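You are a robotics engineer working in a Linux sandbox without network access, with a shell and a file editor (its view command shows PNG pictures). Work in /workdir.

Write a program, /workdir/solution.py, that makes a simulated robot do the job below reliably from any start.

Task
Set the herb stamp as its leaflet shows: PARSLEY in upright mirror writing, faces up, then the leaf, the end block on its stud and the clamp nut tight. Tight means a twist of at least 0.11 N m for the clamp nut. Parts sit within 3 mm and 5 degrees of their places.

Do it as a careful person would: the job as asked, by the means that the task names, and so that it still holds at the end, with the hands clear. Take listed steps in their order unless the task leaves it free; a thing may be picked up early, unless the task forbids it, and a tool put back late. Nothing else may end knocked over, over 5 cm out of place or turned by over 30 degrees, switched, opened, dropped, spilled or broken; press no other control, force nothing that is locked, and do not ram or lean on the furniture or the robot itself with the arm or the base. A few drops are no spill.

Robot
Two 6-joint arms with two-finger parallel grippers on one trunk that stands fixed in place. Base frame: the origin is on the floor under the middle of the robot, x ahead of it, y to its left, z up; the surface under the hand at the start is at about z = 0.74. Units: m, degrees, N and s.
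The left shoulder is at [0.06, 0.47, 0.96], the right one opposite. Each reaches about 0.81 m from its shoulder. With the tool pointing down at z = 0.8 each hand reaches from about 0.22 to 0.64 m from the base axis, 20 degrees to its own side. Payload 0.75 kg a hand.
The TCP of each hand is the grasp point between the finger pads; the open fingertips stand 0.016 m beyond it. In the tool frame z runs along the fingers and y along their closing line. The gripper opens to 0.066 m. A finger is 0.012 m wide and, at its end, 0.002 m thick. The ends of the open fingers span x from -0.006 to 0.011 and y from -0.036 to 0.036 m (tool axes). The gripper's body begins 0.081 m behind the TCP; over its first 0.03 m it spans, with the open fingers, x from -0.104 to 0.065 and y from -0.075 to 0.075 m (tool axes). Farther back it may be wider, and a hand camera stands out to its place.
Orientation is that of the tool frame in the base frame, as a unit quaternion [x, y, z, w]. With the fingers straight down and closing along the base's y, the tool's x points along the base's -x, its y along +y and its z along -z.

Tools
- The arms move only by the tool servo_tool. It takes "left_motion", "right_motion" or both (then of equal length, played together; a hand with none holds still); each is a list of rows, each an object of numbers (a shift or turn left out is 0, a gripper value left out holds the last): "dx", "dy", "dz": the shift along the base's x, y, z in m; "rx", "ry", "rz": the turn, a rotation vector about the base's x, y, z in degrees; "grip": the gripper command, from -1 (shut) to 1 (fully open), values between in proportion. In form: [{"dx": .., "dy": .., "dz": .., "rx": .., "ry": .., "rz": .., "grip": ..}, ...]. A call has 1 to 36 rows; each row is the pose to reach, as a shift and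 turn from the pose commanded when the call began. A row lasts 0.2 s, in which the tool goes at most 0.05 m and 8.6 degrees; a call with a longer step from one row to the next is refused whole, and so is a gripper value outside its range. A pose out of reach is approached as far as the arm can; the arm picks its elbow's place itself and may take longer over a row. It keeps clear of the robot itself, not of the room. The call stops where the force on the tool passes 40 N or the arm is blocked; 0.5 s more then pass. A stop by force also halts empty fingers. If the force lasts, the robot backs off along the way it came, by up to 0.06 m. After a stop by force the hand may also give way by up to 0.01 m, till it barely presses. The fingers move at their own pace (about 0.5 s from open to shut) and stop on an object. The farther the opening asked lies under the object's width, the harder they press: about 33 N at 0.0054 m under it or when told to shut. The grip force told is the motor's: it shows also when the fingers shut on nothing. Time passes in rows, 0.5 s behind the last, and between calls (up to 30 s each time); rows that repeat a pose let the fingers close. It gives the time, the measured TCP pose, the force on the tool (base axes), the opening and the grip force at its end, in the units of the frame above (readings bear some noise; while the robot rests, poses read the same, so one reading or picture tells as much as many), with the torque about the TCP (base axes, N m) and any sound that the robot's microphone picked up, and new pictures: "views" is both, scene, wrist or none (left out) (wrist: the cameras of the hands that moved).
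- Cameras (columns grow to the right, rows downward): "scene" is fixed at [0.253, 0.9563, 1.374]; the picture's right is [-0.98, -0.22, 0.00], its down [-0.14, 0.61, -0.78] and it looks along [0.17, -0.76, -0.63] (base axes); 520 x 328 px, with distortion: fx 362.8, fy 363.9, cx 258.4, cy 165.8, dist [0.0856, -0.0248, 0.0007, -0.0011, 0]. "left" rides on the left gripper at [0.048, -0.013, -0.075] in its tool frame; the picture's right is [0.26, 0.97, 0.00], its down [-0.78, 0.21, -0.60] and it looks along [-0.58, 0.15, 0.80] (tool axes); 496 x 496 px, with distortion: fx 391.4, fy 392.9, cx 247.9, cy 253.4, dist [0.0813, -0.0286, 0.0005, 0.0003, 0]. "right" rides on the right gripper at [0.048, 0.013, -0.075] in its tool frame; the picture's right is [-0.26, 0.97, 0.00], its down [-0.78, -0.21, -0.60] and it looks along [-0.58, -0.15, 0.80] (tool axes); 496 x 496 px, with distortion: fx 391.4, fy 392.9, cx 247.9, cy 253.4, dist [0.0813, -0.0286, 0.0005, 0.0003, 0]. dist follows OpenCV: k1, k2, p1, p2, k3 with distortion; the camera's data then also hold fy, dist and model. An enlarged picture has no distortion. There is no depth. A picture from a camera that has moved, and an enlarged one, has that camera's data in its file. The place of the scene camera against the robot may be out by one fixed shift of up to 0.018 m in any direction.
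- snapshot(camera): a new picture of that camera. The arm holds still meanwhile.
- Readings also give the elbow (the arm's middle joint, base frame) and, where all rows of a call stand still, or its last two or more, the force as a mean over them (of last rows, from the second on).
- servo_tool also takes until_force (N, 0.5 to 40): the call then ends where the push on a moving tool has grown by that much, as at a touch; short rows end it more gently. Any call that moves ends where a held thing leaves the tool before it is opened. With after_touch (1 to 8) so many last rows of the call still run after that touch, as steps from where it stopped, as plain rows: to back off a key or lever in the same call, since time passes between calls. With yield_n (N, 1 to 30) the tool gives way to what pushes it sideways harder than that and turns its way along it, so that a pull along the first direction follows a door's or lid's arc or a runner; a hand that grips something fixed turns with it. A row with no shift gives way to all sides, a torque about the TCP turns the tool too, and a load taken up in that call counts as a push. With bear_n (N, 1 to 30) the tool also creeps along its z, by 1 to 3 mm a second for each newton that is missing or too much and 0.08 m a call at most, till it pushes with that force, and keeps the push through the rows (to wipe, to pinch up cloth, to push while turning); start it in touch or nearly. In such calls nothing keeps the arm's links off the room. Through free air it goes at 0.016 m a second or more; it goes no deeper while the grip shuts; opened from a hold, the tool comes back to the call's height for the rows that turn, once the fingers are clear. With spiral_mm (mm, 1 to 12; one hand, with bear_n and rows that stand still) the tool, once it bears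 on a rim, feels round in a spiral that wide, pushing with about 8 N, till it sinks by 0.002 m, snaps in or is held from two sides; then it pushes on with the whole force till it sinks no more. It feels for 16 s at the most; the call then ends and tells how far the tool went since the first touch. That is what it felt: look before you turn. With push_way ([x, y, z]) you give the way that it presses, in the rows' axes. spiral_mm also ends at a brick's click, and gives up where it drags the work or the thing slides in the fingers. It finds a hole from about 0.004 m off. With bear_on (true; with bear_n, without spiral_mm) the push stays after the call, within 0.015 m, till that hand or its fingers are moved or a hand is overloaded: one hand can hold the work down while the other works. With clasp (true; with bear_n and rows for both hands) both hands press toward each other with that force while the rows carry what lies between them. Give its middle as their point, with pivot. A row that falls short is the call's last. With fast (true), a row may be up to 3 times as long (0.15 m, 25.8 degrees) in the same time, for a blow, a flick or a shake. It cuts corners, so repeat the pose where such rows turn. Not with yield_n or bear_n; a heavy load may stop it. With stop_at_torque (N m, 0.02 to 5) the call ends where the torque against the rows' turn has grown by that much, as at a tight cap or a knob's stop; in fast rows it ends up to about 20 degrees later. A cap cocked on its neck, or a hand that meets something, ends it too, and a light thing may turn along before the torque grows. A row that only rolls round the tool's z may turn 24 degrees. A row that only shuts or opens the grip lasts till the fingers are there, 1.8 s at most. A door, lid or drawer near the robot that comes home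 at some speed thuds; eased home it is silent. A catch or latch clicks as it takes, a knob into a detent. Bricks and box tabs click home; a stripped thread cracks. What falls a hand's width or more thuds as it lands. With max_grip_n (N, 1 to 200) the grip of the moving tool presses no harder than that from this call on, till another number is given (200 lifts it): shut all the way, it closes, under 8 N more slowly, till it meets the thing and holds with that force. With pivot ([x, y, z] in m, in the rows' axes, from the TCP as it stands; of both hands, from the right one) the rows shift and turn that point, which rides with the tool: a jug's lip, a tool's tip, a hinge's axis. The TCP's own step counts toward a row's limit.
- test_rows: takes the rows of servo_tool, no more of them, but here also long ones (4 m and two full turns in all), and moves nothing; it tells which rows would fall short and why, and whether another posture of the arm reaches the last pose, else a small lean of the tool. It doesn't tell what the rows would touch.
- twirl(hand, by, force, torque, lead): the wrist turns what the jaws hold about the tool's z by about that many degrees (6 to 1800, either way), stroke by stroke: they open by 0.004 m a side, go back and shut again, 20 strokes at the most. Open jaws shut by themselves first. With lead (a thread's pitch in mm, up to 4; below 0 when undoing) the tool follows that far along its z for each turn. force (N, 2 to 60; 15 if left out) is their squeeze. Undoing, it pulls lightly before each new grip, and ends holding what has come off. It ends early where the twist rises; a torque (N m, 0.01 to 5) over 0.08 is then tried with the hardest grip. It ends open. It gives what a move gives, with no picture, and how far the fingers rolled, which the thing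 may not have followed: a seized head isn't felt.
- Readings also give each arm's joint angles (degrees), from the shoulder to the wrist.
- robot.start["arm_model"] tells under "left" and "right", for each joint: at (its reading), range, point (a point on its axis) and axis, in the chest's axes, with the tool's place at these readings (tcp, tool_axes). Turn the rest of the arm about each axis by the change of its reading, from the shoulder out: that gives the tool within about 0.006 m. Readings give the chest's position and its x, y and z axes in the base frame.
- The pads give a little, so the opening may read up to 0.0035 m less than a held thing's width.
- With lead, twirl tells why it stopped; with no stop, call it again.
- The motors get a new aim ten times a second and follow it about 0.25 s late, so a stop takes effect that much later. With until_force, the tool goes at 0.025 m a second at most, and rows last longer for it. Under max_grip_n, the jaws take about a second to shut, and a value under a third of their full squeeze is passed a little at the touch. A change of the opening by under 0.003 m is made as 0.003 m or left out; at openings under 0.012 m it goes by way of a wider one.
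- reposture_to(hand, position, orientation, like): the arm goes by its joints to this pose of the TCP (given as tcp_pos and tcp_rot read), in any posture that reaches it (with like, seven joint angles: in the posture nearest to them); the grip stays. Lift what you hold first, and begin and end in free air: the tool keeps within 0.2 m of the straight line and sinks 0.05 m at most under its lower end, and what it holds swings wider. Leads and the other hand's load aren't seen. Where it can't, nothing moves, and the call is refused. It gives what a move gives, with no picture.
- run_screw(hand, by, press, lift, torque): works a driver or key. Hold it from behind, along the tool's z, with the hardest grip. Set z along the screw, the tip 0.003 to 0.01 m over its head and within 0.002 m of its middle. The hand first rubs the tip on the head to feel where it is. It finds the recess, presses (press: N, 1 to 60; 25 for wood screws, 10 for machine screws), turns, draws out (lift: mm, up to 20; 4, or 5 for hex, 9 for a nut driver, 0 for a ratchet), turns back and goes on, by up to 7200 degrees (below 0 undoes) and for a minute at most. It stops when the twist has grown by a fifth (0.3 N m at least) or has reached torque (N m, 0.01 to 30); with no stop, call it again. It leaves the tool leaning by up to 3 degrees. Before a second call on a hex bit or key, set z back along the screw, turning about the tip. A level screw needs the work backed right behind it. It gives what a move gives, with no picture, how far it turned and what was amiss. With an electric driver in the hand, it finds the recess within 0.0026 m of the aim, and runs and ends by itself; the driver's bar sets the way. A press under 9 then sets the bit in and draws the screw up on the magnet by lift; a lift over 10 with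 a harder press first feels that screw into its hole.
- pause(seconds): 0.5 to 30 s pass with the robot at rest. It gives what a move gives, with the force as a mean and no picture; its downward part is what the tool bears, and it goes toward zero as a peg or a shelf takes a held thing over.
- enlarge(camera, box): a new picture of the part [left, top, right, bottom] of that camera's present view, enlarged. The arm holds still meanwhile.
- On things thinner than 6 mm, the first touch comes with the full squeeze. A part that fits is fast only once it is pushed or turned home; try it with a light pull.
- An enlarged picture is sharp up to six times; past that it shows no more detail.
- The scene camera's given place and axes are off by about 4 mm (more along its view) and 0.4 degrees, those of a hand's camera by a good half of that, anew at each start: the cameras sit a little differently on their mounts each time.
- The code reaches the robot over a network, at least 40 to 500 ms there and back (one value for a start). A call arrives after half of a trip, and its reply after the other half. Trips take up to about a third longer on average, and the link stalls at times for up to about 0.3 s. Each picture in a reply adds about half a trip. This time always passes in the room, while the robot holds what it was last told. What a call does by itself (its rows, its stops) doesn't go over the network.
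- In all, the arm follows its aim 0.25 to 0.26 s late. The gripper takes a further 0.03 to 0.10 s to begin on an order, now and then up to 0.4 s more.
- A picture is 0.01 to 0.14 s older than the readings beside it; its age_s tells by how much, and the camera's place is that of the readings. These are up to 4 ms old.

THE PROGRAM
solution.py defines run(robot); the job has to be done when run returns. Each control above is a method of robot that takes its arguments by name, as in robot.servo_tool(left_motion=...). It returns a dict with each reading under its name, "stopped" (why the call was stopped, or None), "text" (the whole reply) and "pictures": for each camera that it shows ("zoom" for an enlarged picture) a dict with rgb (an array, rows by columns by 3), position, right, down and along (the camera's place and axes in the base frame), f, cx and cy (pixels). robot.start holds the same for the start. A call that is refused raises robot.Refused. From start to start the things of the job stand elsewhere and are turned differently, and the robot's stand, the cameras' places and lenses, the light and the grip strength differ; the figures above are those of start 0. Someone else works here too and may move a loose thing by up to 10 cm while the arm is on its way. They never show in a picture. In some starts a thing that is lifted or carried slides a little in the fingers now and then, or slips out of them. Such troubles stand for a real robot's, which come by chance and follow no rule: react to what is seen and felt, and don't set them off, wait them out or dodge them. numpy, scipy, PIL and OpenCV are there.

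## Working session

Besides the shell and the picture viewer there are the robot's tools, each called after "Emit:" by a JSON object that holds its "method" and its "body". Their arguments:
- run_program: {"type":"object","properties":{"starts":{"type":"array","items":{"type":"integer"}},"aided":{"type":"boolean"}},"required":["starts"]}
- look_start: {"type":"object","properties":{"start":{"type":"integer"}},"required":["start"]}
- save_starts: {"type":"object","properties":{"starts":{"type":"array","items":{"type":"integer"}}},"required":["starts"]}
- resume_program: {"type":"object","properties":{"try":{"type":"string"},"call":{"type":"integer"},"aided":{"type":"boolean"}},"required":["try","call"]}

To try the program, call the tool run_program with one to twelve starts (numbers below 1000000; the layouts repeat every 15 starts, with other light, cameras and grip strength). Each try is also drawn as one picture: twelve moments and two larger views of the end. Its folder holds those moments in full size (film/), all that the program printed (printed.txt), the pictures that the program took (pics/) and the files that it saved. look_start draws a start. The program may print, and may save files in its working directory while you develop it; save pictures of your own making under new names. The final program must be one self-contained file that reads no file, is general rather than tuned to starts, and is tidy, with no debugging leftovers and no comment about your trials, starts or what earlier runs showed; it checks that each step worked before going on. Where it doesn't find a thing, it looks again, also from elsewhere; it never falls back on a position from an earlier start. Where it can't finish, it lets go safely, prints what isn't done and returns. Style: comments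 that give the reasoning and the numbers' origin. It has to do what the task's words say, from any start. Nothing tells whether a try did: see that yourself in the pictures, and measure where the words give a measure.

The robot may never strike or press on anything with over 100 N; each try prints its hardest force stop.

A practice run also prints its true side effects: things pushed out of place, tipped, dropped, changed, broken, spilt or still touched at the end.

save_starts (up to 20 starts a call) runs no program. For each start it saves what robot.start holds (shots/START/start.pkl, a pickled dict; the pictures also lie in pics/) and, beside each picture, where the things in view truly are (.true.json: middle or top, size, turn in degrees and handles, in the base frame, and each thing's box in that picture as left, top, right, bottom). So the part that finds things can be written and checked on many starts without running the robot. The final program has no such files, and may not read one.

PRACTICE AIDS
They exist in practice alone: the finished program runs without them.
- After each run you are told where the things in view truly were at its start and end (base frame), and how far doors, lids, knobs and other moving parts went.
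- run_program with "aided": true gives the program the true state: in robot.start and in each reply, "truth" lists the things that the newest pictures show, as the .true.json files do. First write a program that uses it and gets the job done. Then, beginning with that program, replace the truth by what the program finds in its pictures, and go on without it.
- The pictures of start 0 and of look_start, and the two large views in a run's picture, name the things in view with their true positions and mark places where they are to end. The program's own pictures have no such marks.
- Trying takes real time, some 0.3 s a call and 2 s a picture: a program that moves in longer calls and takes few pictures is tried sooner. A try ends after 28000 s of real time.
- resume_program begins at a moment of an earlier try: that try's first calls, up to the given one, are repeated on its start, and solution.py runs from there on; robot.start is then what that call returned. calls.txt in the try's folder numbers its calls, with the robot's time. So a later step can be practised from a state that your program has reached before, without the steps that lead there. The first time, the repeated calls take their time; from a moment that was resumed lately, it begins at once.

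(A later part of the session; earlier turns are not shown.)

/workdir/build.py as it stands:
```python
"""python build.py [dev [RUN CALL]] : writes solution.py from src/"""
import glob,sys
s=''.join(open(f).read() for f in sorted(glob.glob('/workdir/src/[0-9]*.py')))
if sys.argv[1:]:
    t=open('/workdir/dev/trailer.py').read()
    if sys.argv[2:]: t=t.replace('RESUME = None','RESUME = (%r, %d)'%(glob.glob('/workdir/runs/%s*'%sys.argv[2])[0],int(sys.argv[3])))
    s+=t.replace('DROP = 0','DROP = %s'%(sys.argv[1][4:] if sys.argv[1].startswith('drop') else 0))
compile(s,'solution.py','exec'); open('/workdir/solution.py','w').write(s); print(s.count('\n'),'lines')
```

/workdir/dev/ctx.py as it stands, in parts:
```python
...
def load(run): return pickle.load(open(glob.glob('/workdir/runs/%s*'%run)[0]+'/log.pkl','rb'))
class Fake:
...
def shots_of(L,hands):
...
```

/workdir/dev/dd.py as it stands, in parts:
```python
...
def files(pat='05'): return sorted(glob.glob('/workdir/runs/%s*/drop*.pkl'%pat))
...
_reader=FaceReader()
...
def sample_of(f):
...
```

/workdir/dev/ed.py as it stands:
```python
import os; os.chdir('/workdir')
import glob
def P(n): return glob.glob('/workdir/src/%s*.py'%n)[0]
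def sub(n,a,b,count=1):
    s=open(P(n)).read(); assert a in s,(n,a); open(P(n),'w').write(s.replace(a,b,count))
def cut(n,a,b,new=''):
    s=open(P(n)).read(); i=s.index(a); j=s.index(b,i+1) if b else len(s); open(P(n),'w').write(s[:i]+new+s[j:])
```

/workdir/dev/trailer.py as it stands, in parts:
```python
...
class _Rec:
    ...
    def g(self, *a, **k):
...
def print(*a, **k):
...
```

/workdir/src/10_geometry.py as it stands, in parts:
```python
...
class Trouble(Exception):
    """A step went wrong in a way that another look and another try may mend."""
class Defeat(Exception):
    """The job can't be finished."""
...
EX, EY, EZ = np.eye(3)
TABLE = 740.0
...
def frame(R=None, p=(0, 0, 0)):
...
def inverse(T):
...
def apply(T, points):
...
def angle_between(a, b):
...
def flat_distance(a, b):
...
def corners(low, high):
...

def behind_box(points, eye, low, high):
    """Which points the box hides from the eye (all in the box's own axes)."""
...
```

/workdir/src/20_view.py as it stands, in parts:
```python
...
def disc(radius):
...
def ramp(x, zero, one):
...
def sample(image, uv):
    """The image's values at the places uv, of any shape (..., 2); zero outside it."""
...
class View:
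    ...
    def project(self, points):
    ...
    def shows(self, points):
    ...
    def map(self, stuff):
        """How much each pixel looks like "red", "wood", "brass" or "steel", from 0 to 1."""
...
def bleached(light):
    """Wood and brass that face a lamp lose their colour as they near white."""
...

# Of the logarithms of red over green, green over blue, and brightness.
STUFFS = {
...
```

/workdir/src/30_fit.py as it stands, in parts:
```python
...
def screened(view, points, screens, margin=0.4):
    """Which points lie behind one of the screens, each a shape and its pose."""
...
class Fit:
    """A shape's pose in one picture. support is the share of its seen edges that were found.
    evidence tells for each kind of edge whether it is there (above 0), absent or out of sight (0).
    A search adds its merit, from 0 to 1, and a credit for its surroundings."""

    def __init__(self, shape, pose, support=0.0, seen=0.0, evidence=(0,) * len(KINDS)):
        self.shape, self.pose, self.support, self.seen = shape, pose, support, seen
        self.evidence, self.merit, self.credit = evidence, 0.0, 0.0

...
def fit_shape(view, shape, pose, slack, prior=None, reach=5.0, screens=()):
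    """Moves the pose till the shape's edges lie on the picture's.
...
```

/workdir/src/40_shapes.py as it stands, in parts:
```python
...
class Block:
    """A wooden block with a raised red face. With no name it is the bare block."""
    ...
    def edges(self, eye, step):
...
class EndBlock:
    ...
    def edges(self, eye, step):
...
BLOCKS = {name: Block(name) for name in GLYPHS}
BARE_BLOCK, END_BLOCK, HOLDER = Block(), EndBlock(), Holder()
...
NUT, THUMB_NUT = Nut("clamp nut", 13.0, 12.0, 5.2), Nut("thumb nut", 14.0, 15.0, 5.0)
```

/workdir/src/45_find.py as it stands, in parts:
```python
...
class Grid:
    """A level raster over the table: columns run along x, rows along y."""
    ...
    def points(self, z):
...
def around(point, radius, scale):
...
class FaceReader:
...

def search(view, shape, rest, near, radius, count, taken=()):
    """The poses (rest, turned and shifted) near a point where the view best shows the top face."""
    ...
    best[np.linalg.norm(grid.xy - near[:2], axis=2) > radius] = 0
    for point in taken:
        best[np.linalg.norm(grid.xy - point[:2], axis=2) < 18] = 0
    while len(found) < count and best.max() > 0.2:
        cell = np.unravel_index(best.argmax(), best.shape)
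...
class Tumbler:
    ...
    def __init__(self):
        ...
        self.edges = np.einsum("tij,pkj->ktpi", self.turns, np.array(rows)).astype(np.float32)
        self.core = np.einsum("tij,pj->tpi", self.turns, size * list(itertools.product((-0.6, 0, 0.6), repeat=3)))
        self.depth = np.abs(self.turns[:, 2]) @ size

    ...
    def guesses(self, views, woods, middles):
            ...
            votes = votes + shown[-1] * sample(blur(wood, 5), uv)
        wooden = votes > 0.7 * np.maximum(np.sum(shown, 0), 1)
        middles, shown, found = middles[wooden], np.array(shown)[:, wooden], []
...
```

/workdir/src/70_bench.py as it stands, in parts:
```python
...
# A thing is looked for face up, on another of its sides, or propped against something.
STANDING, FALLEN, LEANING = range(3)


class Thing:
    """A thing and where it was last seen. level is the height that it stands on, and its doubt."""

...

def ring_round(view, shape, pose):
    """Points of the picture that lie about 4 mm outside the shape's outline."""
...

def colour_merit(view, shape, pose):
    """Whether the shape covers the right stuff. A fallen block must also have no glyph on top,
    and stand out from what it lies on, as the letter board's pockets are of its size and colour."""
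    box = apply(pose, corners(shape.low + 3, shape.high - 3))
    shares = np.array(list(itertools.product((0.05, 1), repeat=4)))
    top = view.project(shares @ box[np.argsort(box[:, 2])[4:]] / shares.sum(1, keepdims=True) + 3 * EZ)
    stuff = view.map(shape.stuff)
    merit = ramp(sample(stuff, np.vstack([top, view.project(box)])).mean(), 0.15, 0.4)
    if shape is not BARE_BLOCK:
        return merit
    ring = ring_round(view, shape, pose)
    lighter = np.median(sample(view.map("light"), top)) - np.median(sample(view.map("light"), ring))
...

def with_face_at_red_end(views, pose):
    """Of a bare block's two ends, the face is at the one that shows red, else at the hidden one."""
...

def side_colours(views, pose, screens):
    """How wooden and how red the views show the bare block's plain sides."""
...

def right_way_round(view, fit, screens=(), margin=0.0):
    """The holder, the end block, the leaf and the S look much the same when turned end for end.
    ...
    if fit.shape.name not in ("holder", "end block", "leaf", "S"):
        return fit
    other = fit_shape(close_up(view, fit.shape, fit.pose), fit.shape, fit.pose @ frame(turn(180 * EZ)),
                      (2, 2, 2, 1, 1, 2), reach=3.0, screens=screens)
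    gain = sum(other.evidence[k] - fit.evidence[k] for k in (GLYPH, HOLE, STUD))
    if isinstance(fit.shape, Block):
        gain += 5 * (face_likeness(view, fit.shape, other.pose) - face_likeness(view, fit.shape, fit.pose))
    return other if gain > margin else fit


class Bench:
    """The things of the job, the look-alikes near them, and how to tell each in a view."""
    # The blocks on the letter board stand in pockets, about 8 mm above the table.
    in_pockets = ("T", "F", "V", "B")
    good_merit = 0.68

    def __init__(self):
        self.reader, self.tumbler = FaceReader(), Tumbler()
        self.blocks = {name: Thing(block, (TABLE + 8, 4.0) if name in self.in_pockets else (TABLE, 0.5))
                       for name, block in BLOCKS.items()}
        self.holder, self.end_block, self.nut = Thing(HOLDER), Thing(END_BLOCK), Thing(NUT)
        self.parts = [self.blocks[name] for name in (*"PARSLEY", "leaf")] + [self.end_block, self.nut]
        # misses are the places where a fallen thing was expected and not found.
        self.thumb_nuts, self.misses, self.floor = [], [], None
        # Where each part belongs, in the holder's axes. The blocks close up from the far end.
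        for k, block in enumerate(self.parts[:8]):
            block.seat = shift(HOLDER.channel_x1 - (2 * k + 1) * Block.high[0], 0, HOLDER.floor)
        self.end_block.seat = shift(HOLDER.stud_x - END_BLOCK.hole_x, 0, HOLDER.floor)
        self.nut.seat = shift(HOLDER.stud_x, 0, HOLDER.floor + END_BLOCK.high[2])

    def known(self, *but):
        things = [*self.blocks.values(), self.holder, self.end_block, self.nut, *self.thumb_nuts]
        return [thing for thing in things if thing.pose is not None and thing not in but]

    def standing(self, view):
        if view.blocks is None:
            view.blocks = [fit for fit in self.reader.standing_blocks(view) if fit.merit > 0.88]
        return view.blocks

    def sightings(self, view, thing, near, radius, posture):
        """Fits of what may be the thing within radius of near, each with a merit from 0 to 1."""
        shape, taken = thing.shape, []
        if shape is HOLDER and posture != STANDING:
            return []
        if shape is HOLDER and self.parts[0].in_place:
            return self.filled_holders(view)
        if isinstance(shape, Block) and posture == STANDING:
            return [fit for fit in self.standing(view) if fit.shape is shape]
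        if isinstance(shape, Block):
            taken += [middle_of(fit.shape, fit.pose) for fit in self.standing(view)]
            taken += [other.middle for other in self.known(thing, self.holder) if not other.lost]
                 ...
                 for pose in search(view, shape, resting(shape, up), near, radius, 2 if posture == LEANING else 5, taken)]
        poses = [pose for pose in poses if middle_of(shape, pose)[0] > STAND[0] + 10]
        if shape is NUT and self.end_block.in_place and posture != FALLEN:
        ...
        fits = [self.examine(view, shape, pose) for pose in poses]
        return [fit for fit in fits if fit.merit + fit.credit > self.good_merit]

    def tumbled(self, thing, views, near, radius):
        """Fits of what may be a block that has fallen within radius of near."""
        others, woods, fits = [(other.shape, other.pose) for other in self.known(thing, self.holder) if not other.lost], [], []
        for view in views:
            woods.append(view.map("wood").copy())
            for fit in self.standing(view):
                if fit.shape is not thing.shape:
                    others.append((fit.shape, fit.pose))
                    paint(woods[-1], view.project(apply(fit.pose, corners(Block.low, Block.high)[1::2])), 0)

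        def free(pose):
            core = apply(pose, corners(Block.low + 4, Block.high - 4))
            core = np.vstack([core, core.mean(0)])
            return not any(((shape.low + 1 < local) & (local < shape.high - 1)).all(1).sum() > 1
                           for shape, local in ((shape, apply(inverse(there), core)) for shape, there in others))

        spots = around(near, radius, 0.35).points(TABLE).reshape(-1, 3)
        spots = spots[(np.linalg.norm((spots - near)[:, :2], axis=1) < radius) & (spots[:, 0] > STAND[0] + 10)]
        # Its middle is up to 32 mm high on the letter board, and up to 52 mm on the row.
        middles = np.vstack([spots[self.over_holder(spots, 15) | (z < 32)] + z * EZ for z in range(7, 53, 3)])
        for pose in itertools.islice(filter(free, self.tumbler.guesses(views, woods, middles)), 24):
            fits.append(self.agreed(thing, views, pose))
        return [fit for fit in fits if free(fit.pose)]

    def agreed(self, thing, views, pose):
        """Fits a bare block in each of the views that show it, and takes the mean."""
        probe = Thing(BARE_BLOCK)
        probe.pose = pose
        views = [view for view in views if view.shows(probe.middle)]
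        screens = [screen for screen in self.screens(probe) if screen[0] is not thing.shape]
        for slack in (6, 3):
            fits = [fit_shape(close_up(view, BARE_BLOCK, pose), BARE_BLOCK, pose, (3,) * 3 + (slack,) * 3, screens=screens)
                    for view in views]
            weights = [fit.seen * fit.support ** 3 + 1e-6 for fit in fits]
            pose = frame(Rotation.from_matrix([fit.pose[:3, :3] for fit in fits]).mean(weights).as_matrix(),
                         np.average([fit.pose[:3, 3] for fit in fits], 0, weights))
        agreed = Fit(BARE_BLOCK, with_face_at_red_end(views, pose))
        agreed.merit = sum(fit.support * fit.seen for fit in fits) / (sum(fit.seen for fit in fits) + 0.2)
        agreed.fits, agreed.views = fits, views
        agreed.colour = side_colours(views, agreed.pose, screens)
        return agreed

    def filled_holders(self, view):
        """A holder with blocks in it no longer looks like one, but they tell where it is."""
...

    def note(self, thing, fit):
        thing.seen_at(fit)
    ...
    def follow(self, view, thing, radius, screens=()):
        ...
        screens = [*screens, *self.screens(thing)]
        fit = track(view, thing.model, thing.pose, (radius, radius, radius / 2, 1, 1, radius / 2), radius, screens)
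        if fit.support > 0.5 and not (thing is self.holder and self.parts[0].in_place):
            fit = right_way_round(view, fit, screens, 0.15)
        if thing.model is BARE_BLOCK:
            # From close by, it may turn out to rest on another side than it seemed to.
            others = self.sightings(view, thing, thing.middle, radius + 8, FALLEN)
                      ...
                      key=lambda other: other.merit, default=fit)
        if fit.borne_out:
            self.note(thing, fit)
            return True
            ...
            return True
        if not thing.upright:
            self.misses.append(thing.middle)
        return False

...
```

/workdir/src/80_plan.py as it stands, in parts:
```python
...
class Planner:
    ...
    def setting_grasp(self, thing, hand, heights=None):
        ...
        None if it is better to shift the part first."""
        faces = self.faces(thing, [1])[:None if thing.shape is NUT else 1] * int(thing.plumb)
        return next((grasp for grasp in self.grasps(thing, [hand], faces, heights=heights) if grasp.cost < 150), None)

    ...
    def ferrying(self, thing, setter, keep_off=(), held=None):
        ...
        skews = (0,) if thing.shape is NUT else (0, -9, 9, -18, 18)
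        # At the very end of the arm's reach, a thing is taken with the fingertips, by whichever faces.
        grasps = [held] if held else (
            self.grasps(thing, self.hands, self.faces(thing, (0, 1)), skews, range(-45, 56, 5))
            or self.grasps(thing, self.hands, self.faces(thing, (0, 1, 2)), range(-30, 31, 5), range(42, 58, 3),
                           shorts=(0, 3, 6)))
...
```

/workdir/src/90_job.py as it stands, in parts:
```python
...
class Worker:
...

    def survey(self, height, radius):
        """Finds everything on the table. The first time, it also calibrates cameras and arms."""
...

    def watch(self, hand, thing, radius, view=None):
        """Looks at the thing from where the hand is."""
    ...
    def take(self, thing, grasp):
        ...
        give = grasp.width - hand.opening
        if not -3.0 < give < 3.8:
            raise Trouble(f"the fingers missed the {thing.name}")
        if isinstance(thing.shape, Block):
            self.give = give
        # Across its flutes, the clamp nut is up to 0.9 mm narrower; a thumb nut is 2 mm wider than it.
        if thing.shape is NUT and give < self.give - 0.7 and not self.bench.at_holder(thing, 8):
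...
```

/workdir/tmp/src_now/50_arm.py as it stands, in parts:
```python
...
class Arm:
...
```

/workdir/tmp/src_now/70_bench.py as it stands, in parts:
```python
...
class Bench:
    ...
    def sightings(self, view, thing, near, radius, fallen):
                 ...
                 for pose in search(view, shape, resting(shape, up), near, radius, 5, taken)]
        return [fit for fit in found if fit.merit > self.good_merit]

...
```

View /workdir/tmp/m.png

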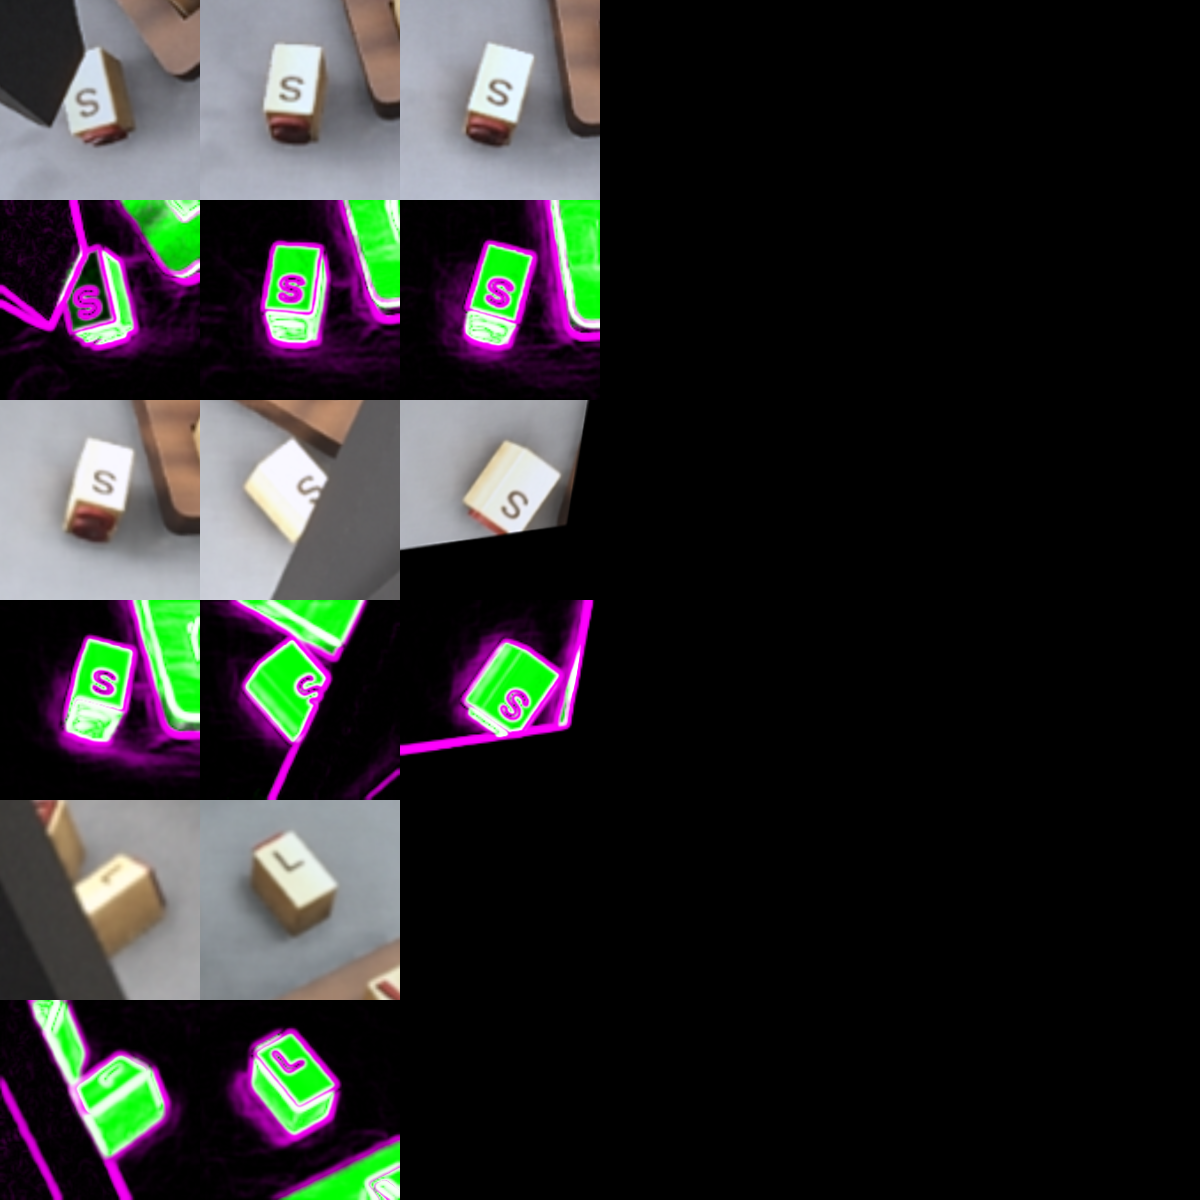

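```bash
cd /workdir/dev; cat > t9.py <<'EOF'
from dd import *
import matplotlib
EOF
cat > t9.py <<'EOF'
from dd import *
def col(views,pose):
    spots = Grid((-0.65, -0.65), (0.65, 0.65), 3.08).points(1).reshape(-1, 3)
    sides = [(np.roll(spots * sign, k, 1), np.roll(EZ * sign, k)) for k in range(3) for sign in (-1, 1)]
    size=np.array([*Block.high[:2], Block.body / 2]); out=[]
    for v in views:
        v.map('wood'); m=np.dstack([v.maps['r-g'],v.maps['g-b'],v.maps['light']])
        for s,o in sides:
            p=apply(pose,s*size+size*EZ)
            if o[2]<1 and angle_between(pose[:3,:3]@o,v.eye-p[0])<58: out.append(sample(m,v.project(p))[v.shows(p)])
    out=np.vstack(out) if out else np.zeros((1,3))
    return np.median(out,0).round(2), np.percentile(out[:,0]-out[:,1],[20,50,80]).round(2)
for f in sorted(glob.glob('/workdir/tmp/sv_0*.pkl'))[::2]+[f for f in sorted(glob.glob('/workdir/tmp/sv_0*.pkl')) if f[-7:-4] in('250','265','245','215')]:
    d,b,th=sample_of(f); views=d['sets'][0]
    F=pickle.load(open('/workdir/tmp/tb_%s.pkl'%d['tag'],'rb'))
    e=lambda x:np.linalg.norm(middle_of(BARE_BLOCK,x[0])-d['c'])
    tr=[x for x in F if e(x)<14][:1]; fa=[x for x in F if e(x)>22 and x[2][1]<0.5][:1]
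    say(d['tag'],*['%s m%.2f %s %s'%(n,x[1],*col(views,x[0])) for n,X in (('true',tr),('| false',fa)) for x in X])
EOF
OMP_NUM_THREADS=1 timeout 500 python t9.py | cut -c1-170
```

```text
142 true m0.84 [0.01 0.1  5.51] [-0.1  -0.08 -0.05] | false m0.67 [0.24 0.14 4.81] [0.09 0.1  0.12]
155 true m0.74 [-0.05  0.03  5.54] [-0.14 -0.08 -0.03] | false m0.55 [-0.01  0.01  5.56] [-0.03 -0.02 -0.02]
172 true m0.73 [0.03 0.07 5.5 ] [-0.06 -0.04 -0.02] | false m0.54 [-0.01 -0.03  5.56] [0.01 0.03 0.05]
205 true m0.75 [0.13 0.29 5.1 ] [-0.21 -0.17 -0.06] | false m0.48 [ 0.01 -0.02  5.52] [0.02 0.03 0.04]
217 true m0.86 [0.07 0.13 5.42] [-0.07 -0.05 -0.03] | false m0.49 [0.02 0.02 5.46] [0.   0.01 0.01]
230 true m0.76 [-0.01  0.16  5.5 ] [-0.19 -0.15 -0.11] | false m0.44 [-0.01 -0.03  5.52] [0.01 0.02 0.02]
235 true m0.56 [0.04 0.11 5.33] [-0.14 -0.11 -0.06] | false m0.56 [0.02 0.   5.55] [0.   0.01 0.03]
247 true m0.82 [-0.    0.06  5.53] [-0.08 -0.04 -0.03] | false m0.47 [0.23 0.14 5.06] [0.07 0.08 0.09]
260 true m0.77 [0.06 0.12 5.53] [-0.13 -0.08  0.05] | false m0.73 [0.22 0.13 4.69] [0.06 0.08 0.1 ]
265 true m0.85 [0.13 0.21 4.81] [-0.13 -0.09 -0.05] | false m0.74 [0.23 0.14 4.63] [0.07 0.09 0.1 ]
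215 true m0.66 [-0.02  0.08  5.54] [-0.18 -0.07 -0.04] | false m0.52 [-0.    0.02  5.57] [-0.04 -0.02  0.01]
245 true m0.67 [-0.03  0.11  5.53] [-0.18 -0.1  -0.05] | false m0.62 [0.23 0.13 4.64] [0.08 0.09 0.11]
250 true m0.80 [0.08 0.24 5.27] [-0.16 -0.12 -0.02] | false m0.68 [0.2  0.1  4.34] [0.08 0.1  0.11]
265 true m0.85 [0.13 0.21 4.81] [-0.13 -0.09 -0.05] | false m0.74 [0.23 0.14 4.63] [0.07 0.09 0.1 ]
```

```bash
cd /workdir/dev; cat > _e.py <<'EOF'
from ed import *
cut('20','# Of the logarithms of red over green','    "brass"','''# Of the logarithms of red over green, green over blue, and brightness. The blocks' wood is
# yellower than the letter board's, and paler than brass.
STUFFS = {
    "red": lambda rg, gb, light: ramp(rg - 0.7 * np.maximum(gb, 0), 0.15, 0.5),
    "wood": lambda rg, gb, light: (ramp(rg + gb + 1.7 * bleached(light), 0.12, 0.3)
                                   * ramp(gb - rg, -0.08, -0.02) * ramp(gb - rg, 0.45, 0.28)),
''')
sub('45','wooden = votes > 0.7 *','wooden = votes > 0.6 *')
sub('45','''        self.core = np.einsum("tij,pj->tpi", self.turns, size * list(itertools.product((-0.6, 0, 0.6), repeat=3)))
''','''        self.core = np.einsum("tij,pj->tpi", self.turns, size * list(itertools.product((-0.6, 0, 0.6), repeat=3)))
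''')
cut('70','def ring_round','def with_face_at_red_end','''def colour_merit(view, shape, pose):
    """Whether the shape covers the right stuff."""
    box = apply(pose, corners(shape.low + 3, shape.high - 3))
    shares = np.array(list(itertools.product((0.05, 1), repeat=4)))
    top = shares @ box[np.argsort(box[:, 2])[4:]] / shares.sum(1, keepdims=True) + 3 * EZ
    return ramp(sample(view.map(shape.stuff), view.project(np.vstack([top, box]))).mean(), 0.15, 0.4)


''')
cut('70','def side_colours','def right_way_round','''def plainness(views, pose, screens):
    """Whether a bare block's sides are free of edges. A side letter covers up to 0.4 of a side
    with them, and the stamp that is pictured on the leaflet 0.6 or more."""
    spots = Grid((-0.65, -0.65), (0.65, 0.65), 3.08).points(1).reshape(-1, 3)
    sides = [(np.roll(spots * sign, k, 1), np.roll(EZ * sign, k)) for k in range(3) for sign in (-1, 1)]
    size, found = np.array([*Block.high[:2], Block.body / 2]), [[0.0]]
    for view in views:
        busy = np.linalg.norm(edge_field(view.rgb), axis=2)
        for spots, outward in sides:
            points = apply(pose, spots * size + size * EZ)
            if outward[2] < 1 and angle_between(pose[:3, :3] @ outward, view.eye - points[0]) < 58:
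                found.append(sample(busy, view.project(points))[view.shows(points) & ~screened(view, points, screens)])
    return ramp(np.concatenate(found).mean(), 0.75, 0.45)


''')
cut('70','    def sightings(self','        poses = [pose for pose in poses if middle_of','''    def sightings(self, view, thing, near, radius, posture):
        """Fits of what may be the thing within radius of near, each with a merit from 0 to 1."""
        shape = thing.shape
        if isinstance(shape, Block):
            return [fit for fit in self.standing(view) if fit.shape is shape]
        if shape is HOLDER and self.parts[0].in_place:
            return self.filled_holders(view)
        ups = [EZ] * (posture != FALLEN) + [EY] * (posture != STANDING and shape is END_BLOCK)
        poses = [pose for up in ups
                 for pose in search(view, shape, resting(shape, up), near, radius, 2 if posture == LEANING else 5)]
''')
sub('70','if fit.merit + fit.credit > self.good_merit]','if fit.merit > self.good_merit]')
cut('70','    def tumbled(self','    def filled_holders','''    def tumbled(self, thing, views, near, radius):
        """Fits of what may be a block that has fallen within radius of near."""
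        others, woods = [(other.shape, other.pose) for other in self.known(thing, self.holder) if not other.lost], []
        for view in views:
            # The closing covers the letter on a block's side.
            woods.append(cv2.morphologyEx(view.map("wood"), cv2.MORPH_CLOSE, disc(3)))
            for fit in self.standing(view):
                if fit.shape is not thing.shape:
                    others.append((fit.shape, fit.pose))
                    paint(woods[-1], view.project(apply(fit.pose, corners(Block.low, Block.high)[1::2])), 0)

        def free(pose):
            core = apply(pose, np.vstack([corners(Block.low + 4, Block.high - 4), EZ * Block.body / 2]))
            return all(within_box(apply(inverse(there), core), shape.low + 1, shape.high - 1).sum() < 2
                       for shape, there in others)

        spots = around(near, radius, 0.35).points(TABLE).reshape(-1, 3)
        spots = spots[(np.linalg.norm((spots - near)[:, :2], axis=1) < radius) & (spots[:, 0] > STAND[0] + 10)]
        # Its middle is up to 32 mm high on the letter board, and up to 52 mm on the row.
        middles = np.vstack([spots[self.over_holder(spots, 15) | (z < 32)] + z * EZ for z in range(7, 53, 3)])
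        poses = itertools.islice(filter(free, self.tumbler.guesses(views, woods, middles)), 30)
        return [fit for fit in (self.agreed(thing, views, pose) for pose in poses) if free(fit.pose)]

    def agreed(self, thing, views, pose):
        """Fits a bare block in each of the views that show it, and takes the mean."""
        probe = Thing(BARE_BLOCK)
        probe.pose = pose
        views = [close_up(view, BARE_BLOCK, pose) for view in views if view.shows(probe.middle)]
        screens = [screen for screen in self.screens(probe) if screen[0] is not thing.shape]
        for tilt in (6, 3):
            fits = [fit_shape(view, BARE_BLOCK, pose, (3, 3, 3, tilt, tilt, tilt), screens=screens) for view in views]
            weights = [fit.seen * fit.support ** 3 + 1e-6 for fit in fits]
            pose = frame(Rotation.from_matrix([fit.pose[:3, :3] for fit in fits]).mean(weights).as_matrix(),
                         np.average([fit.pose[:3, 3] for fit in fits], 0, weights))
        mean = Fit(BARE_BLOCK, with_face_at_red_end(views, pose))
        # The less of it the views show, the less their support counts.
        support = sum(fit.support * fit.seen for fit in fits) / (sum(fit.seen for fit in fits) + 0.2)
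        mean.merit = support * plainness(views, mean.pose, screens)
        return mean

''')
cut('70','        if shape is not BARE_BLOCK:\n            return fit\n','    def note(self','''        return fit

    def candidates(self, thing, views, near, radius, posture):
        """Fits of what may well be the thing, the likeliest first."""
        if isinstance(thing.shape, Block) and posture == FALLEN and len(views) > 1:
            weighed = [(fit.merit, fit) for fit in self.tumbled(thing, views, near, radius) if fit.merit > 0.55]
        elif posture == STANDING or thing in (self.end_block, self.nut):
            groups = []
            for view in views:
                for fit in self.sightings(view, thing, near, radius, posture):
                    fit.view = view
                    group = next((g for g in groups if flat_distance(g[0].pose[:3, 3], fit.pose[:3, 3]) < 28), None)
                    groups.append([fit]) if group is None else group.append(fit)
            weighed = [(self.weigh(thing, group), max(group, key=lambda fit: fit.merit * (1 + fit.seen))) for group in groups]
            weighed = [(weight, fit) for weight, fit in weighed if weight > self.good_merit]
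        else:
            return []
        # What seemed to lie there, and didn't when seen from close by, gives way to other sightings.
        ranked = [(weight - 0.07 * self.missed(fit), fit) for weight, fit in weighed if self.missed(fit) < 4]
        return [fit for _, fit in sorted(ranked, key=lambda pair: -pair[0])]

    def missed(self, fit):
        return sum(shape is fit.shape and flat_distance(middle_of(shape, fit.pose), place) < 25 for shape, place in self.misses)

    def weigh(self, thing, group):
        weight = max(fit.merit for fit in group) + 0.03 * (len({fit.view for fit in group}) - 1)
        if thing is self.nut:
            # The thumb nuts are wider and taller, so they seem 3 to 9 % nearer than they are.
            weight -= 0.2 * ramp(np.median([fit.raised for fit in group]), 0.02, 0.08)
        return weight

    def find(self, thing, views, near, radius, postures=(STANDING, FALLEN)):
        """Sets the thing's pose from the best sighting in the views, and tells if there was one."""
        for posture in postures:
            for fit in self.candidates(thing, views, near, radius, posture):
                self.note(thing, fit)
                return True
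        return False

''')
sub('10','def behind_box(','''def within_box(points, low, high):
    return ((low < points) & (points < high)).all(1)


def behind_box(''')
sub('30','''    A search adds its merit, from 0 to 1, and a credit for its surroundings."""''','''    A search adds its merit, from 0 to 1."""''')
sub('30','self.evidence, self.merit, self.credit = evidence, 0.0, 0.0','self.evidence, self.merit = evidence, 0.0')
sub('45','def search(view, shape, rest, near, radius, count, taken=()):','def search(view, shape, rest, near, radius, count):')
cut('45','    for point in taken:\n','    while len(found) < count')
cut('70','        if thing.model is BARE_BLOCK:\n            # From close by','        if fit.borne_out:\n            self.note')
EOF
python _e.py
cat > tb.py <<'EOF'
from dd import *
k,n,what=int(sys.argv[1]),int(sys.argv[2]),sys.argv[3]
fs=sorted(glob.glob('/workdir/tmp/sv_0*.pkl')) if what=='sv' else files()
for f in fs[k::n]:
    d,b,th=sample_of(f); t0=time.time()
    if not isinstance(th.shape,Block) or what=='on' and not d['on']: continue
    extra=[np.array(v[3]['centre'])*1000+d['c']-np.array(d['true']['centre'])*1000 for n_,v in d['things'].items() if v[3] and n_!=d['name'] and n_ in BLOCKS]
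    views=sum(d['sets'],[])
    near,r=(MIDDLE,MOST) if what=='sv' else (th.middle,200)
    fits=sorted(b.tumbled(th,views,near,r),key=lambda f:-f.merit)
    e=lambda f:np.linalg.norm(middle_of(BARE_BLOCK,f.pose)-d['c'])
    tr=[f for f in fits if e(f)<14]; fa=[f for f in fits if e(f)>=22 and min(np.linalg.norm(middle_of(BARE_BLOCK,f.pose)-x) for x in extra)>14]
    ri=[f for f in tr if np.abs(np.einsum('ij,ij->j',f.pose[:3,:3],tr[0].pose[:3,:3])).min()<0.9]
    fm=lambda f:'m%.2f e%.0f t%.0f z%.0f'%(f.merit,e(f),angle_between(f.pose[:3,2],EZ),apply(f.pose,corners(Block.low,(8.5,11,27.25)))[:,2].min()-TABLE)
    nr=''
    if tr:
        for v in d['near']:
            th.seen_at(tr[0]); fit=track(v,BARE_BLOCK,th.pose,(12,12,6,2,2,6),12,b.screens(th)); nr+=' %.2f/%.0f'%(fit.support,e(fit))
    say('%-5s %s t%-3d'%(d['tag'][:5],'ON' if d['on'] else '  ',d['true']['tilt']),'%-20s'%(fm(tr[0]) if tr else 'NONE'),'riv %.2f'%(ri[0].merit if ri else 0),'|| F',fm(fa[0]) if fa else '-','|',nr,'%.0fs'%(time.time()-t0),flush=True)
    pickle.dump([(f.pose,f.merit) for f in fits],open('/workdir/tmp/tb_%s.pkl'%d['tag'],'wb'))
EOF
export OMP_NUM_THREADS=1; nohup python tb.py 0 1 sv > ../tmp/o0.txt 2>&1 &
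nohup python tb.py 0 1 all > ../tmp/o1.txt 2>&1 &
sleep 560; cat ../tmp/o0.txt ../tmp/o1.txt
```

```text
142      t90  m0.85 e5 t96 z-5     riv 0.78 || F m0.51 e387 t89 z-4 |  50s
145      t90  m0.78 e7 t89 z-1     riv 0.51 || F m0.54 e257 t136 z-0 |  37s
155      t90  m0.74 e4 t90 z1      riv 0.00 || F m0.55 e600 t177 z0 |  51s
170      t90  m0.77 e8 t94 z-2     riv 0.59 || F m0.63 e602 t177 z-0 |  40s
172      t90  m0.73 e2 t91 z-0     riv 0.63 || F m0.53 e684 t55 z-5 |  27s
202      t90  m0.76 e4 t91 z-1     riv 0.49 || F m0.44 e676 t84 z19 |  36s
205      t90  m0.75 e6 t89 z1      riv 0.57 || F m0.49 e259 t139 z-3 |  27s
215      t90  m0.66 e5 t94 z1      riv 0.44 || F m0.56 e600 t168 z2 |  75s
217      t90  m0.77 e2 t94 z-2     riv 0.63 || F m0.60 e359 t91 z-4 |  29s
220      t90  m0.62 e4 t89 z-0     riv 0.39 || F m0.41 e484 t92 z16 |  62s
230      t90  m0.77 e6 t89 z3      riv 0.00 || F m0.51 e53 t91 z-5 |  39s
232      t90  m0.75 e2 t88 z1      riv 0.70 || F m0.57 e469 t88 z-1 |  76s
239.0    t90  m0.79 e2 t87 z0      riv 0.57 || F m0.51 e157 t89 z-0 |  0.79/2 0.67/2 0.86/1 25s
239.1    t90  m0.78 e3 t91 z2      riv 0.62 || F m0.47 e236 t96 z22 |  0.90/3 0.74/3 0.76/3 32s
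239.2 ON t58  m0.60 e4 t63 z5      riv 0.44 || F m0.55 e35 t111 z2 |  0.66/1 0.71/1 0.85/1 17s
239.3    t90  m0.81 e3 t88 z-1     riv 0.69 || F m0.60 e120 t76 z18 |  0.80/1 21s
239.4 ON t0   m0.73 e2 t1 z17      riv 0.32 || F m0.45 e45 t120 z23 |  0.88/2 0.71/2 0.67/3 21s
239.5    t90  m0.84 e4 t88 z0      riv 0.60 || F m0.51 e194 t92 z18 |  0.69/3 0.85/3 0.56/3 31s
243.0 ON t90  m0.64 e4 t89 z19     riv 0.56 || F m0.54 e28 t164 z38 |  0.85/1 0.65/2 0.90/2 10s
243.1    t90  m0.89 e2 t86 z-1     riv 0.78 || F m0.55 e114 t85 z31 |  0.91/2 0.81/2 0.83/3 9s
243.2 ON t90  m0.81 e2 t88 z15     riv 0.59 || F m0.42 e100 t149 z1 |  0.88/3 0.82/2 0.87/3 16s
243.3    t90  m0.72 e4 t92 z-4     riv 0.68 || F m0.67 e200 t91 z-6 |  8s
243.4 ON t90  m0.66 e2 t90 z9      riv 0.62 || F m0.42 e45 t171 z19 |  0.81/1 0.71/1 0.78/2 13s
243.5    t90  m0.82 e2 t90 z-1     riv 0.49 || F m0.49 e216 t93 z-2 |  0.81/4 12s
246.0    t90  m0.81 e3 t87 z-5     riv 0.70 || F m0.64 e26 t167 z17 |  0.84/3 0.74/2 0.74/3 14s
246.1    t90  m0.83 e2 t90 z1      riv 0.53 || F m0.49 e71 t90 z-0 |  0.90/1 0.85/1 12s
246.2 ON t63  m0.65 e1 t66 z7      riv 0.61 || F m0.49 e32 t88 z-3 |  0.67/3 0.63/2 0.81/2 11s
246.3    t0   m0.61 e8 t7 z5       riv 0.52 || F m0.62 e118 t172 z1 |  9s
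246.4 ON t54  m0.75 e2 t57 z6      riv 0.42 || F m0.53 e85 t91 z-1 |  0.87/2 0.74/2 0.95/3 16s
246.5    t90  m0.85 e2 t91 z-2     riv 0.71 || F m0.60 e145 t166 z16 |  0.80/1 0.82/2 16s
251.0    t90  m0.83 e1 t90 z-0     riv 0.70 || F m0.44 e226 t133 z17 |  0.78/0 0.86/1 0.73/1 14s
251.1 ON t90  m0.73 e2 t90 z6      riv 0.72 || F m0.57 e28 t93 z-1 |  0.88/1 0.70/2 0.89/1 16s
251.2    t90  m0.79 e3 t91 z2      riv 0.61 || F m0.55 e152 t91 z10 |  0.98/1 0.85/1 14s
251.3 ON t60  m0.75 e1 t60 z8      riv 0.62 || F m0.50 e24 t76 z6 |  0.71/1 0.79/2 0.83/1 14s
251.4    t90  m0.86 e2 t89 z-2     riv 0.72 || F m0.57 e352 t89 z9 |  0.91/1 0.83/1 0.91/1 16s
253.0    t90  m0.85 e3 t90 z-2     riv 0.64 || F m0.52 e64 t94 z-3 |  0.87/2 0.94/2 0.91/3 13s
253.1    t90  m0.85 e3 t89 z-2     riv 0.77 || F m0.48 e138 t88 z-1 |  0.79/2 0.80/2 0.87/2 10s
253.2    t180 m0.82 e2 t179 z1     riv 0.56 || F m0.45 e64 t98 z12 |  0.94/2 0.88/4 0.80/2 13s
253.3 ON t90  m0.72 e1 t89 z8      riv 0.62 || F m0.57 e115 t95 z32 |  0.86/1 0.88/1 0.80/2 13s
253.4    t90  m0.82 e2 t88 z1      riv 0.78 || F m0.51 e74 t90 z-1 |  0.80/1 0.89/2 0.54/1 10s
253.5 ON t90  m0.85 e3 t89 z-2     riv 0.61 || F m0.47 e60 t77 z-4 |  0.88/2 0.85/2 0.91/3 15s
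253.6 ON t104 m0.78 e1 t103 z13    riv 0.69 || F m0.45 e66 t84 z6 |  0.86/1 0.89/1 0.89/2 20s
254.0 ON t90  m0.69 e2 t88 z15     riv 0.65 || F m0.49 e31 t89 z-1 |  0.79/1 0.62/2 0.49/3 17s
254.1    t90  m0.82 e2 t94 z-2     riv 0.00 || F m0.57 e105 t79 z-3 |  0.73/2 0.96/1 0.67/2 16s
254.2    t90  m0.81 e3 t89 z2      riv 0.68 || F m0.56 e235 t91 z11 |  0.90/2 0.84/2 0.85/2 17s
254.3 ON t0   NONE                 riv 0.00 || F m0.63 e42 t75 z-0 |  22s
254.4    t0   m0.80 e0 t1 z-0      riv 0.29 || F m0.55 e115 t105 z-3 |  0.77/2 0.84/1 0.91/2 18s
```

```bash
cd /workdir/dev; tail -n +13 ../tmp/o0.txt; cat > _e.py <<'EOF'
from ed import *
sub('70','''        mean.merit = support * plainness(views, mean.pose, screens)
''','''        # Against the holder's gleam, a block shows about a seventh fewer edges than against the table.
        mean.merit = support * plainness(views, mean.pose, screens) * (1.17 if self.at_holder(probe, -6) else 1)
''')
cut('70','    def candidates(self','    def note(self','''    def candidates(self, thing, views, near, radius, posture, bar):
        """Fits of what may be the thing, with a merit over the bar, the likeliest first."""
        weighed, groups = [], []
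        if isinstance(thing.shape, Block) and posture == FALLEN and len(views) > 1:
            weighed = [(fit.merit, fit) for fit in self.tumbled(thing, views, near, radius)]
        elif posture == STANDING or thing in (self.end_block, self.nut):
            for view in views:
                for fit in self.sightings(view, thing, near, radius, posture):
                    fit.view = view
                    group = next((g for g in groups if flat_distance(g[0].pose[:3, 3], fit.pose[:3, 3]) < 28), None)
                    groups.append([fit]) if group is None else group.append(fit)
            weighed = [(self.weigh(thing, group), max(group, key=lambda fit: fit.merit * (1 + fit.seen)))
                       for group in groups]
        # What seemed to be there, and wasn't when seen from close by, gives way to other sightings.
        weighed = [(weight - 0.06 * sum(shape is fit.shape and flat_distance(middle_of(shape, fit.pose), place) < 25
                                        for shape, place in self.misses), fit) for weight, fit in weighed]
        return [fit for weight, fit in sorted(weighed, key=lambda pair: -pair[0]) if weight > bar]

    def weigh(self, thing, group):
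        weight = max(fit.merit for fit in group) + 0.03 * (len({fit.view for fit in group}) - 1)
        if thing is self.nut:
            # The thumb nuts are wider and taller, so they seem 3 to 9 % nearer than they are.
            weight -= 0.2 * ramp(np.median([fit.raised for fit in group]), 0.02, 0.08)
        return weight

    def find(self, thing, views, near, radius, postures=(STANDING, FALLEN), bar=GOOD_MERIT):
        """Sets the thing's pose from the best sighting in the views, and tells if there was one."""
        for posture in postures:
            if fits := self.candidates(thing, views, near, radius, posture, bar):
                self.note(thing, fits[0])
                return True
        return False

''')
sub('70','    good_merit = 0.68\n','')
sub('70','fit.merit > self.good_merit]','fit.merit > GOOD_MERIT]')
sub('70','STANDING, FALLEN, LEANING = range(3)\n','''STANDING, FALLEN, LEANING = range(3)
# In the hands' pictures, things that are there nearly always pass the first merit, and look-alikes
# seldom do. The second is enough for a closer look, or when nothing better is to be found.
GOOD_MERIT, FAIR_MERIT = 0.68, 0.55
''')
sub('70','# misses are the places where a fallen thing was expected and not found.','# misses are the shapes that a close look failed to find, and where they were expected.')
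sub('70','''        if not thing.upright:
            self.misses.append(thing.middle)
''','''        if isinstance(thing.shape, Block) or not thing.upright:
            self.misses.append((thing.model, thing.middle))
''')
sub('70','''view.blocks = [fit for fit in self.reader.standing_blocks(view) if fit.merit > 0.88]''','''# A glyph seen edge on can pass for the leaf, but it has no block's outline round it.
            view.blocks = [fit for fit in self.reader.standing_blocks(view) if fit.merit > 0.88 and fit.support > 0.36]''')
sub('70','''        fit = track(view, thing.model, thing.pose, (radius, radius, radius / 2, 1, 1, radius / 2), radius, screens)
''','''        tilt = 1 if thing.plumb else 2
        fit = track(view, thing.model, thing.pose, (radius, radius, radius / 2, tilt, tilt, radius / 2), radius, screens)
''')
cut('90','    def survey(self','    def watch(self','''    def survey(self, height, radius, bar=GOOD_MERIT):
        """Finds everything on the table. The first time, it also calibrates cameras and arms."""
        bench, shots = self.bench, self.look_over(MIDDLE, radius, height)
        if bench.floor is None:
            for hand in self.hands:
                hand.calibrate_camera([shot for taker, shot in shots if taker is hand])
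            self.calibrate(shots)
            for hand in self.hands:
                self.calibrate(self.more_landmarks(hand))
        views = [hand.develop(shot) for hand, shot in shots]
        for name in bench.in_pockets:
            bench.find(bench.blocks[name], views, MIDDLE, radius, (STANDING,))
        loose = [thing for thing in (bench.holder, *bench.parts) if not thing.in_place]
        # All that stands is found first, so that none of it is taken for something fallen.
        loose = [thing for thing in loose if not bench.find(thing, views, MIDDLE, radius, (STANDING,))]
        # Fallen blocks look alike, so one that was seen lying keeps its name.
        loose = [thing for thing in loose if thing.lost or thing.upright]
        for thing in loose:
            thing.lost = True
        if bench.floor is None:
            bench.find_thumb_nuts(views)
        for thing in loose:
            self.find_fallen(thing, views, radius, bar)
        bench.floor = Floor(views, bench.known())

    def find_fallen(self, thing, views, radius, bar):
        """From afar, much can pass for a fallen thing, so the likeliest places get a closer look.
        Tools can pass for the end block even then, so it is believed only as far as it can tumble."""
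        anywhere = thing.pose is None or isinstance(thing.shape, Block)
        near, radius, places = (MIDDLE, radius, []) if anywhere else (thing.middle, 280, [])
        for fit in self.bench.candidates(thing, views, near, radius, FALLEN, FAIR_MERIT - 0.05):
            place = middle_of(fit.shape, fit.pose)
            if len(places) < 3 and all(flat_distance(place, other) > 40 for other in places):
                places.append(place)
                if self.look_round(thing, place, 40, bar):
                    return

    def look_round(self, thing, near, radius, bar=GOOD_MERIT):
        """Looks for a thing near a point. One that isn't face up takes more views to tell."""
        views = []
        for span, height, postures in ((130, HIGH - 25, (STANDING,)), (200, HIGH, (STANDING, FALLEN, LEANING))):
            views += [hand.develop(shot) for hand, shot in self.look_over(near, span, height)]
            if self.bench.find(thing, views, near, min(span, radius), postures, bar):
                return True
        return False

    def seek(self, thing):
        """Looks for a thing round where it was, and then all over the table."""
        print("Looking for the", thing.name)
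        if thing.pose is not None and self.look_round(thing, thing.middle, 200):
            return
        for height, radius, bar in ((HIGH - 25, MOST, GOOD_MERIT), (HIGH + 15, WHOLE, FAIR_MERIT)):
            self.survey(height, radius, bar)
            if not thing.lost:
                return
        raise Defeat(f"the {thing.name} is nowhere to be seen")

''')
sub('90','''        if not -3.0 < give < 3.8:
            raise Trouble(f"the fingers missed the {thing.name}")
        if isinstance(thing.shape, Block):
            self.give = give
''','''        # A bare block's broad and narrow sides, which differ by 5 mm, may have been mistaken for each other.
        doubt = 5 if thing.model is BARE_BLOCK else 0
        if not -3.0 - doubt < give < 3.8 + doubt:
            raise Trouble(f"the fingers missed the {thing.name}")
        if thing.model in BLOCKS.values():
            self.give = give
''')
sub('80','''        faces = self.faces(thing, [1])[:None if thing.shape is NUT else 1] * int(thing.plumb)
''','''        if not thing.plumb or thing.model is BARE_BLOCK:
            return None
        faces = self.faces(thing, [1])[:None if thing.shape is NUT else 1]
''')
sub('80','''        # At the very end of the arm's reach, a thing is taken with the fingertips, by whichever faces.
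        grasps = [held] if held else (
            self.grasps(thing, self.hands, self.faces(thing, (0, 1)), skews, range(-45, 56, 5))
''','''        # A thing is taken by its sides, or else by its ends. At the very end of the arm's reach,
        # it is taken with the fingertips.
        grasps = [held] if held else (
            self.grasps(thing, self.hands, self.faces(thing, (0, 1)), skews, range(-45, 56, 5))
            or self.grasps(thing, self.hands, self.faces(thing, (2,)), skews, range(-45, 56, 5))
''')
EOF
python _e.py; cd ..; python build.py dev; cd dev; cat > t9.py <<'EOF'
from dd import *
# support of standing sightings before calibration
for run in ('051_start250','050_start235','049_start230'):
    L=load(run); job=Job(Fake(L[0][2])); S=shots_of(L,job.hands)
    first=[i for i in S if S[i][0].forward(S[i][1][1])[2,3]>940]; first=[i for k,i in enumerate(first) if i==sorted(S)[k]]
    for h in job.hands: h.calibrate_camera([S[i][1] for i in first if S[i][0] is h])
    s=[f.support for i in first for f in _reader.standing_blocks(S[i][0].develop(S[i][1])) if f.merit>0.88]
    say(run,len(s),np.sort(s)[:10].round(2))
EOF
sed -i 's/^from dd import \*/from dd import *\nfrom dd import _reader/' t9.py; OMP_NUM_THREADS=1 timeout 500 python t9.py
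```

```text
235      t90  m0.55 e8 t88 z-0     riv 0.41 || F m0.56 e457 t140 z6 |  59s
245      t90  m0.66 e7 t94 z1      riv 0.00 || F m0.63 e52 t93 z-2 |  57s
247      t90  m0.82 e2 t91 z-1     riv 0.65 || F m0.65 e447 t96 z-5 |  30s
250      t90  m0.80 e6 t89 z-1     riv 0.49 || F m0.48 e163 t90 z11 |  38s
260      t90  m0.78 e4 t89 z1      riv 0.57 || F m0.56 e600 t176 z0 |  42s
262      t90  m0.79 e3 t93 z0      riv 0.71 || F m0.54 e674 t132 z14 |  21s
2585 lines
051_start250 37 [0.44 0.71 0.72 0.73 0.74 0.75 0.77 0.78 0.78 0.78]
050_start235 33 [0.57 0.62 0.7  0.71 0.73 0.73 0.75 0.75 0.75 0.76]
049_start230 33 [0.54 0.59 0.64 0.65 0.68 0.68 0.75 0.77 0.78 0.79]
```

```bash
cd /workdir; sed -i 's/FALLEN, FAIR_MERIT - 0.05)/FALLEN, FAIR_MERIT - 0.1)/' src/90_job.py; python build.py dev; cp -r src snap/src_053
```

```text
2585 lines
```

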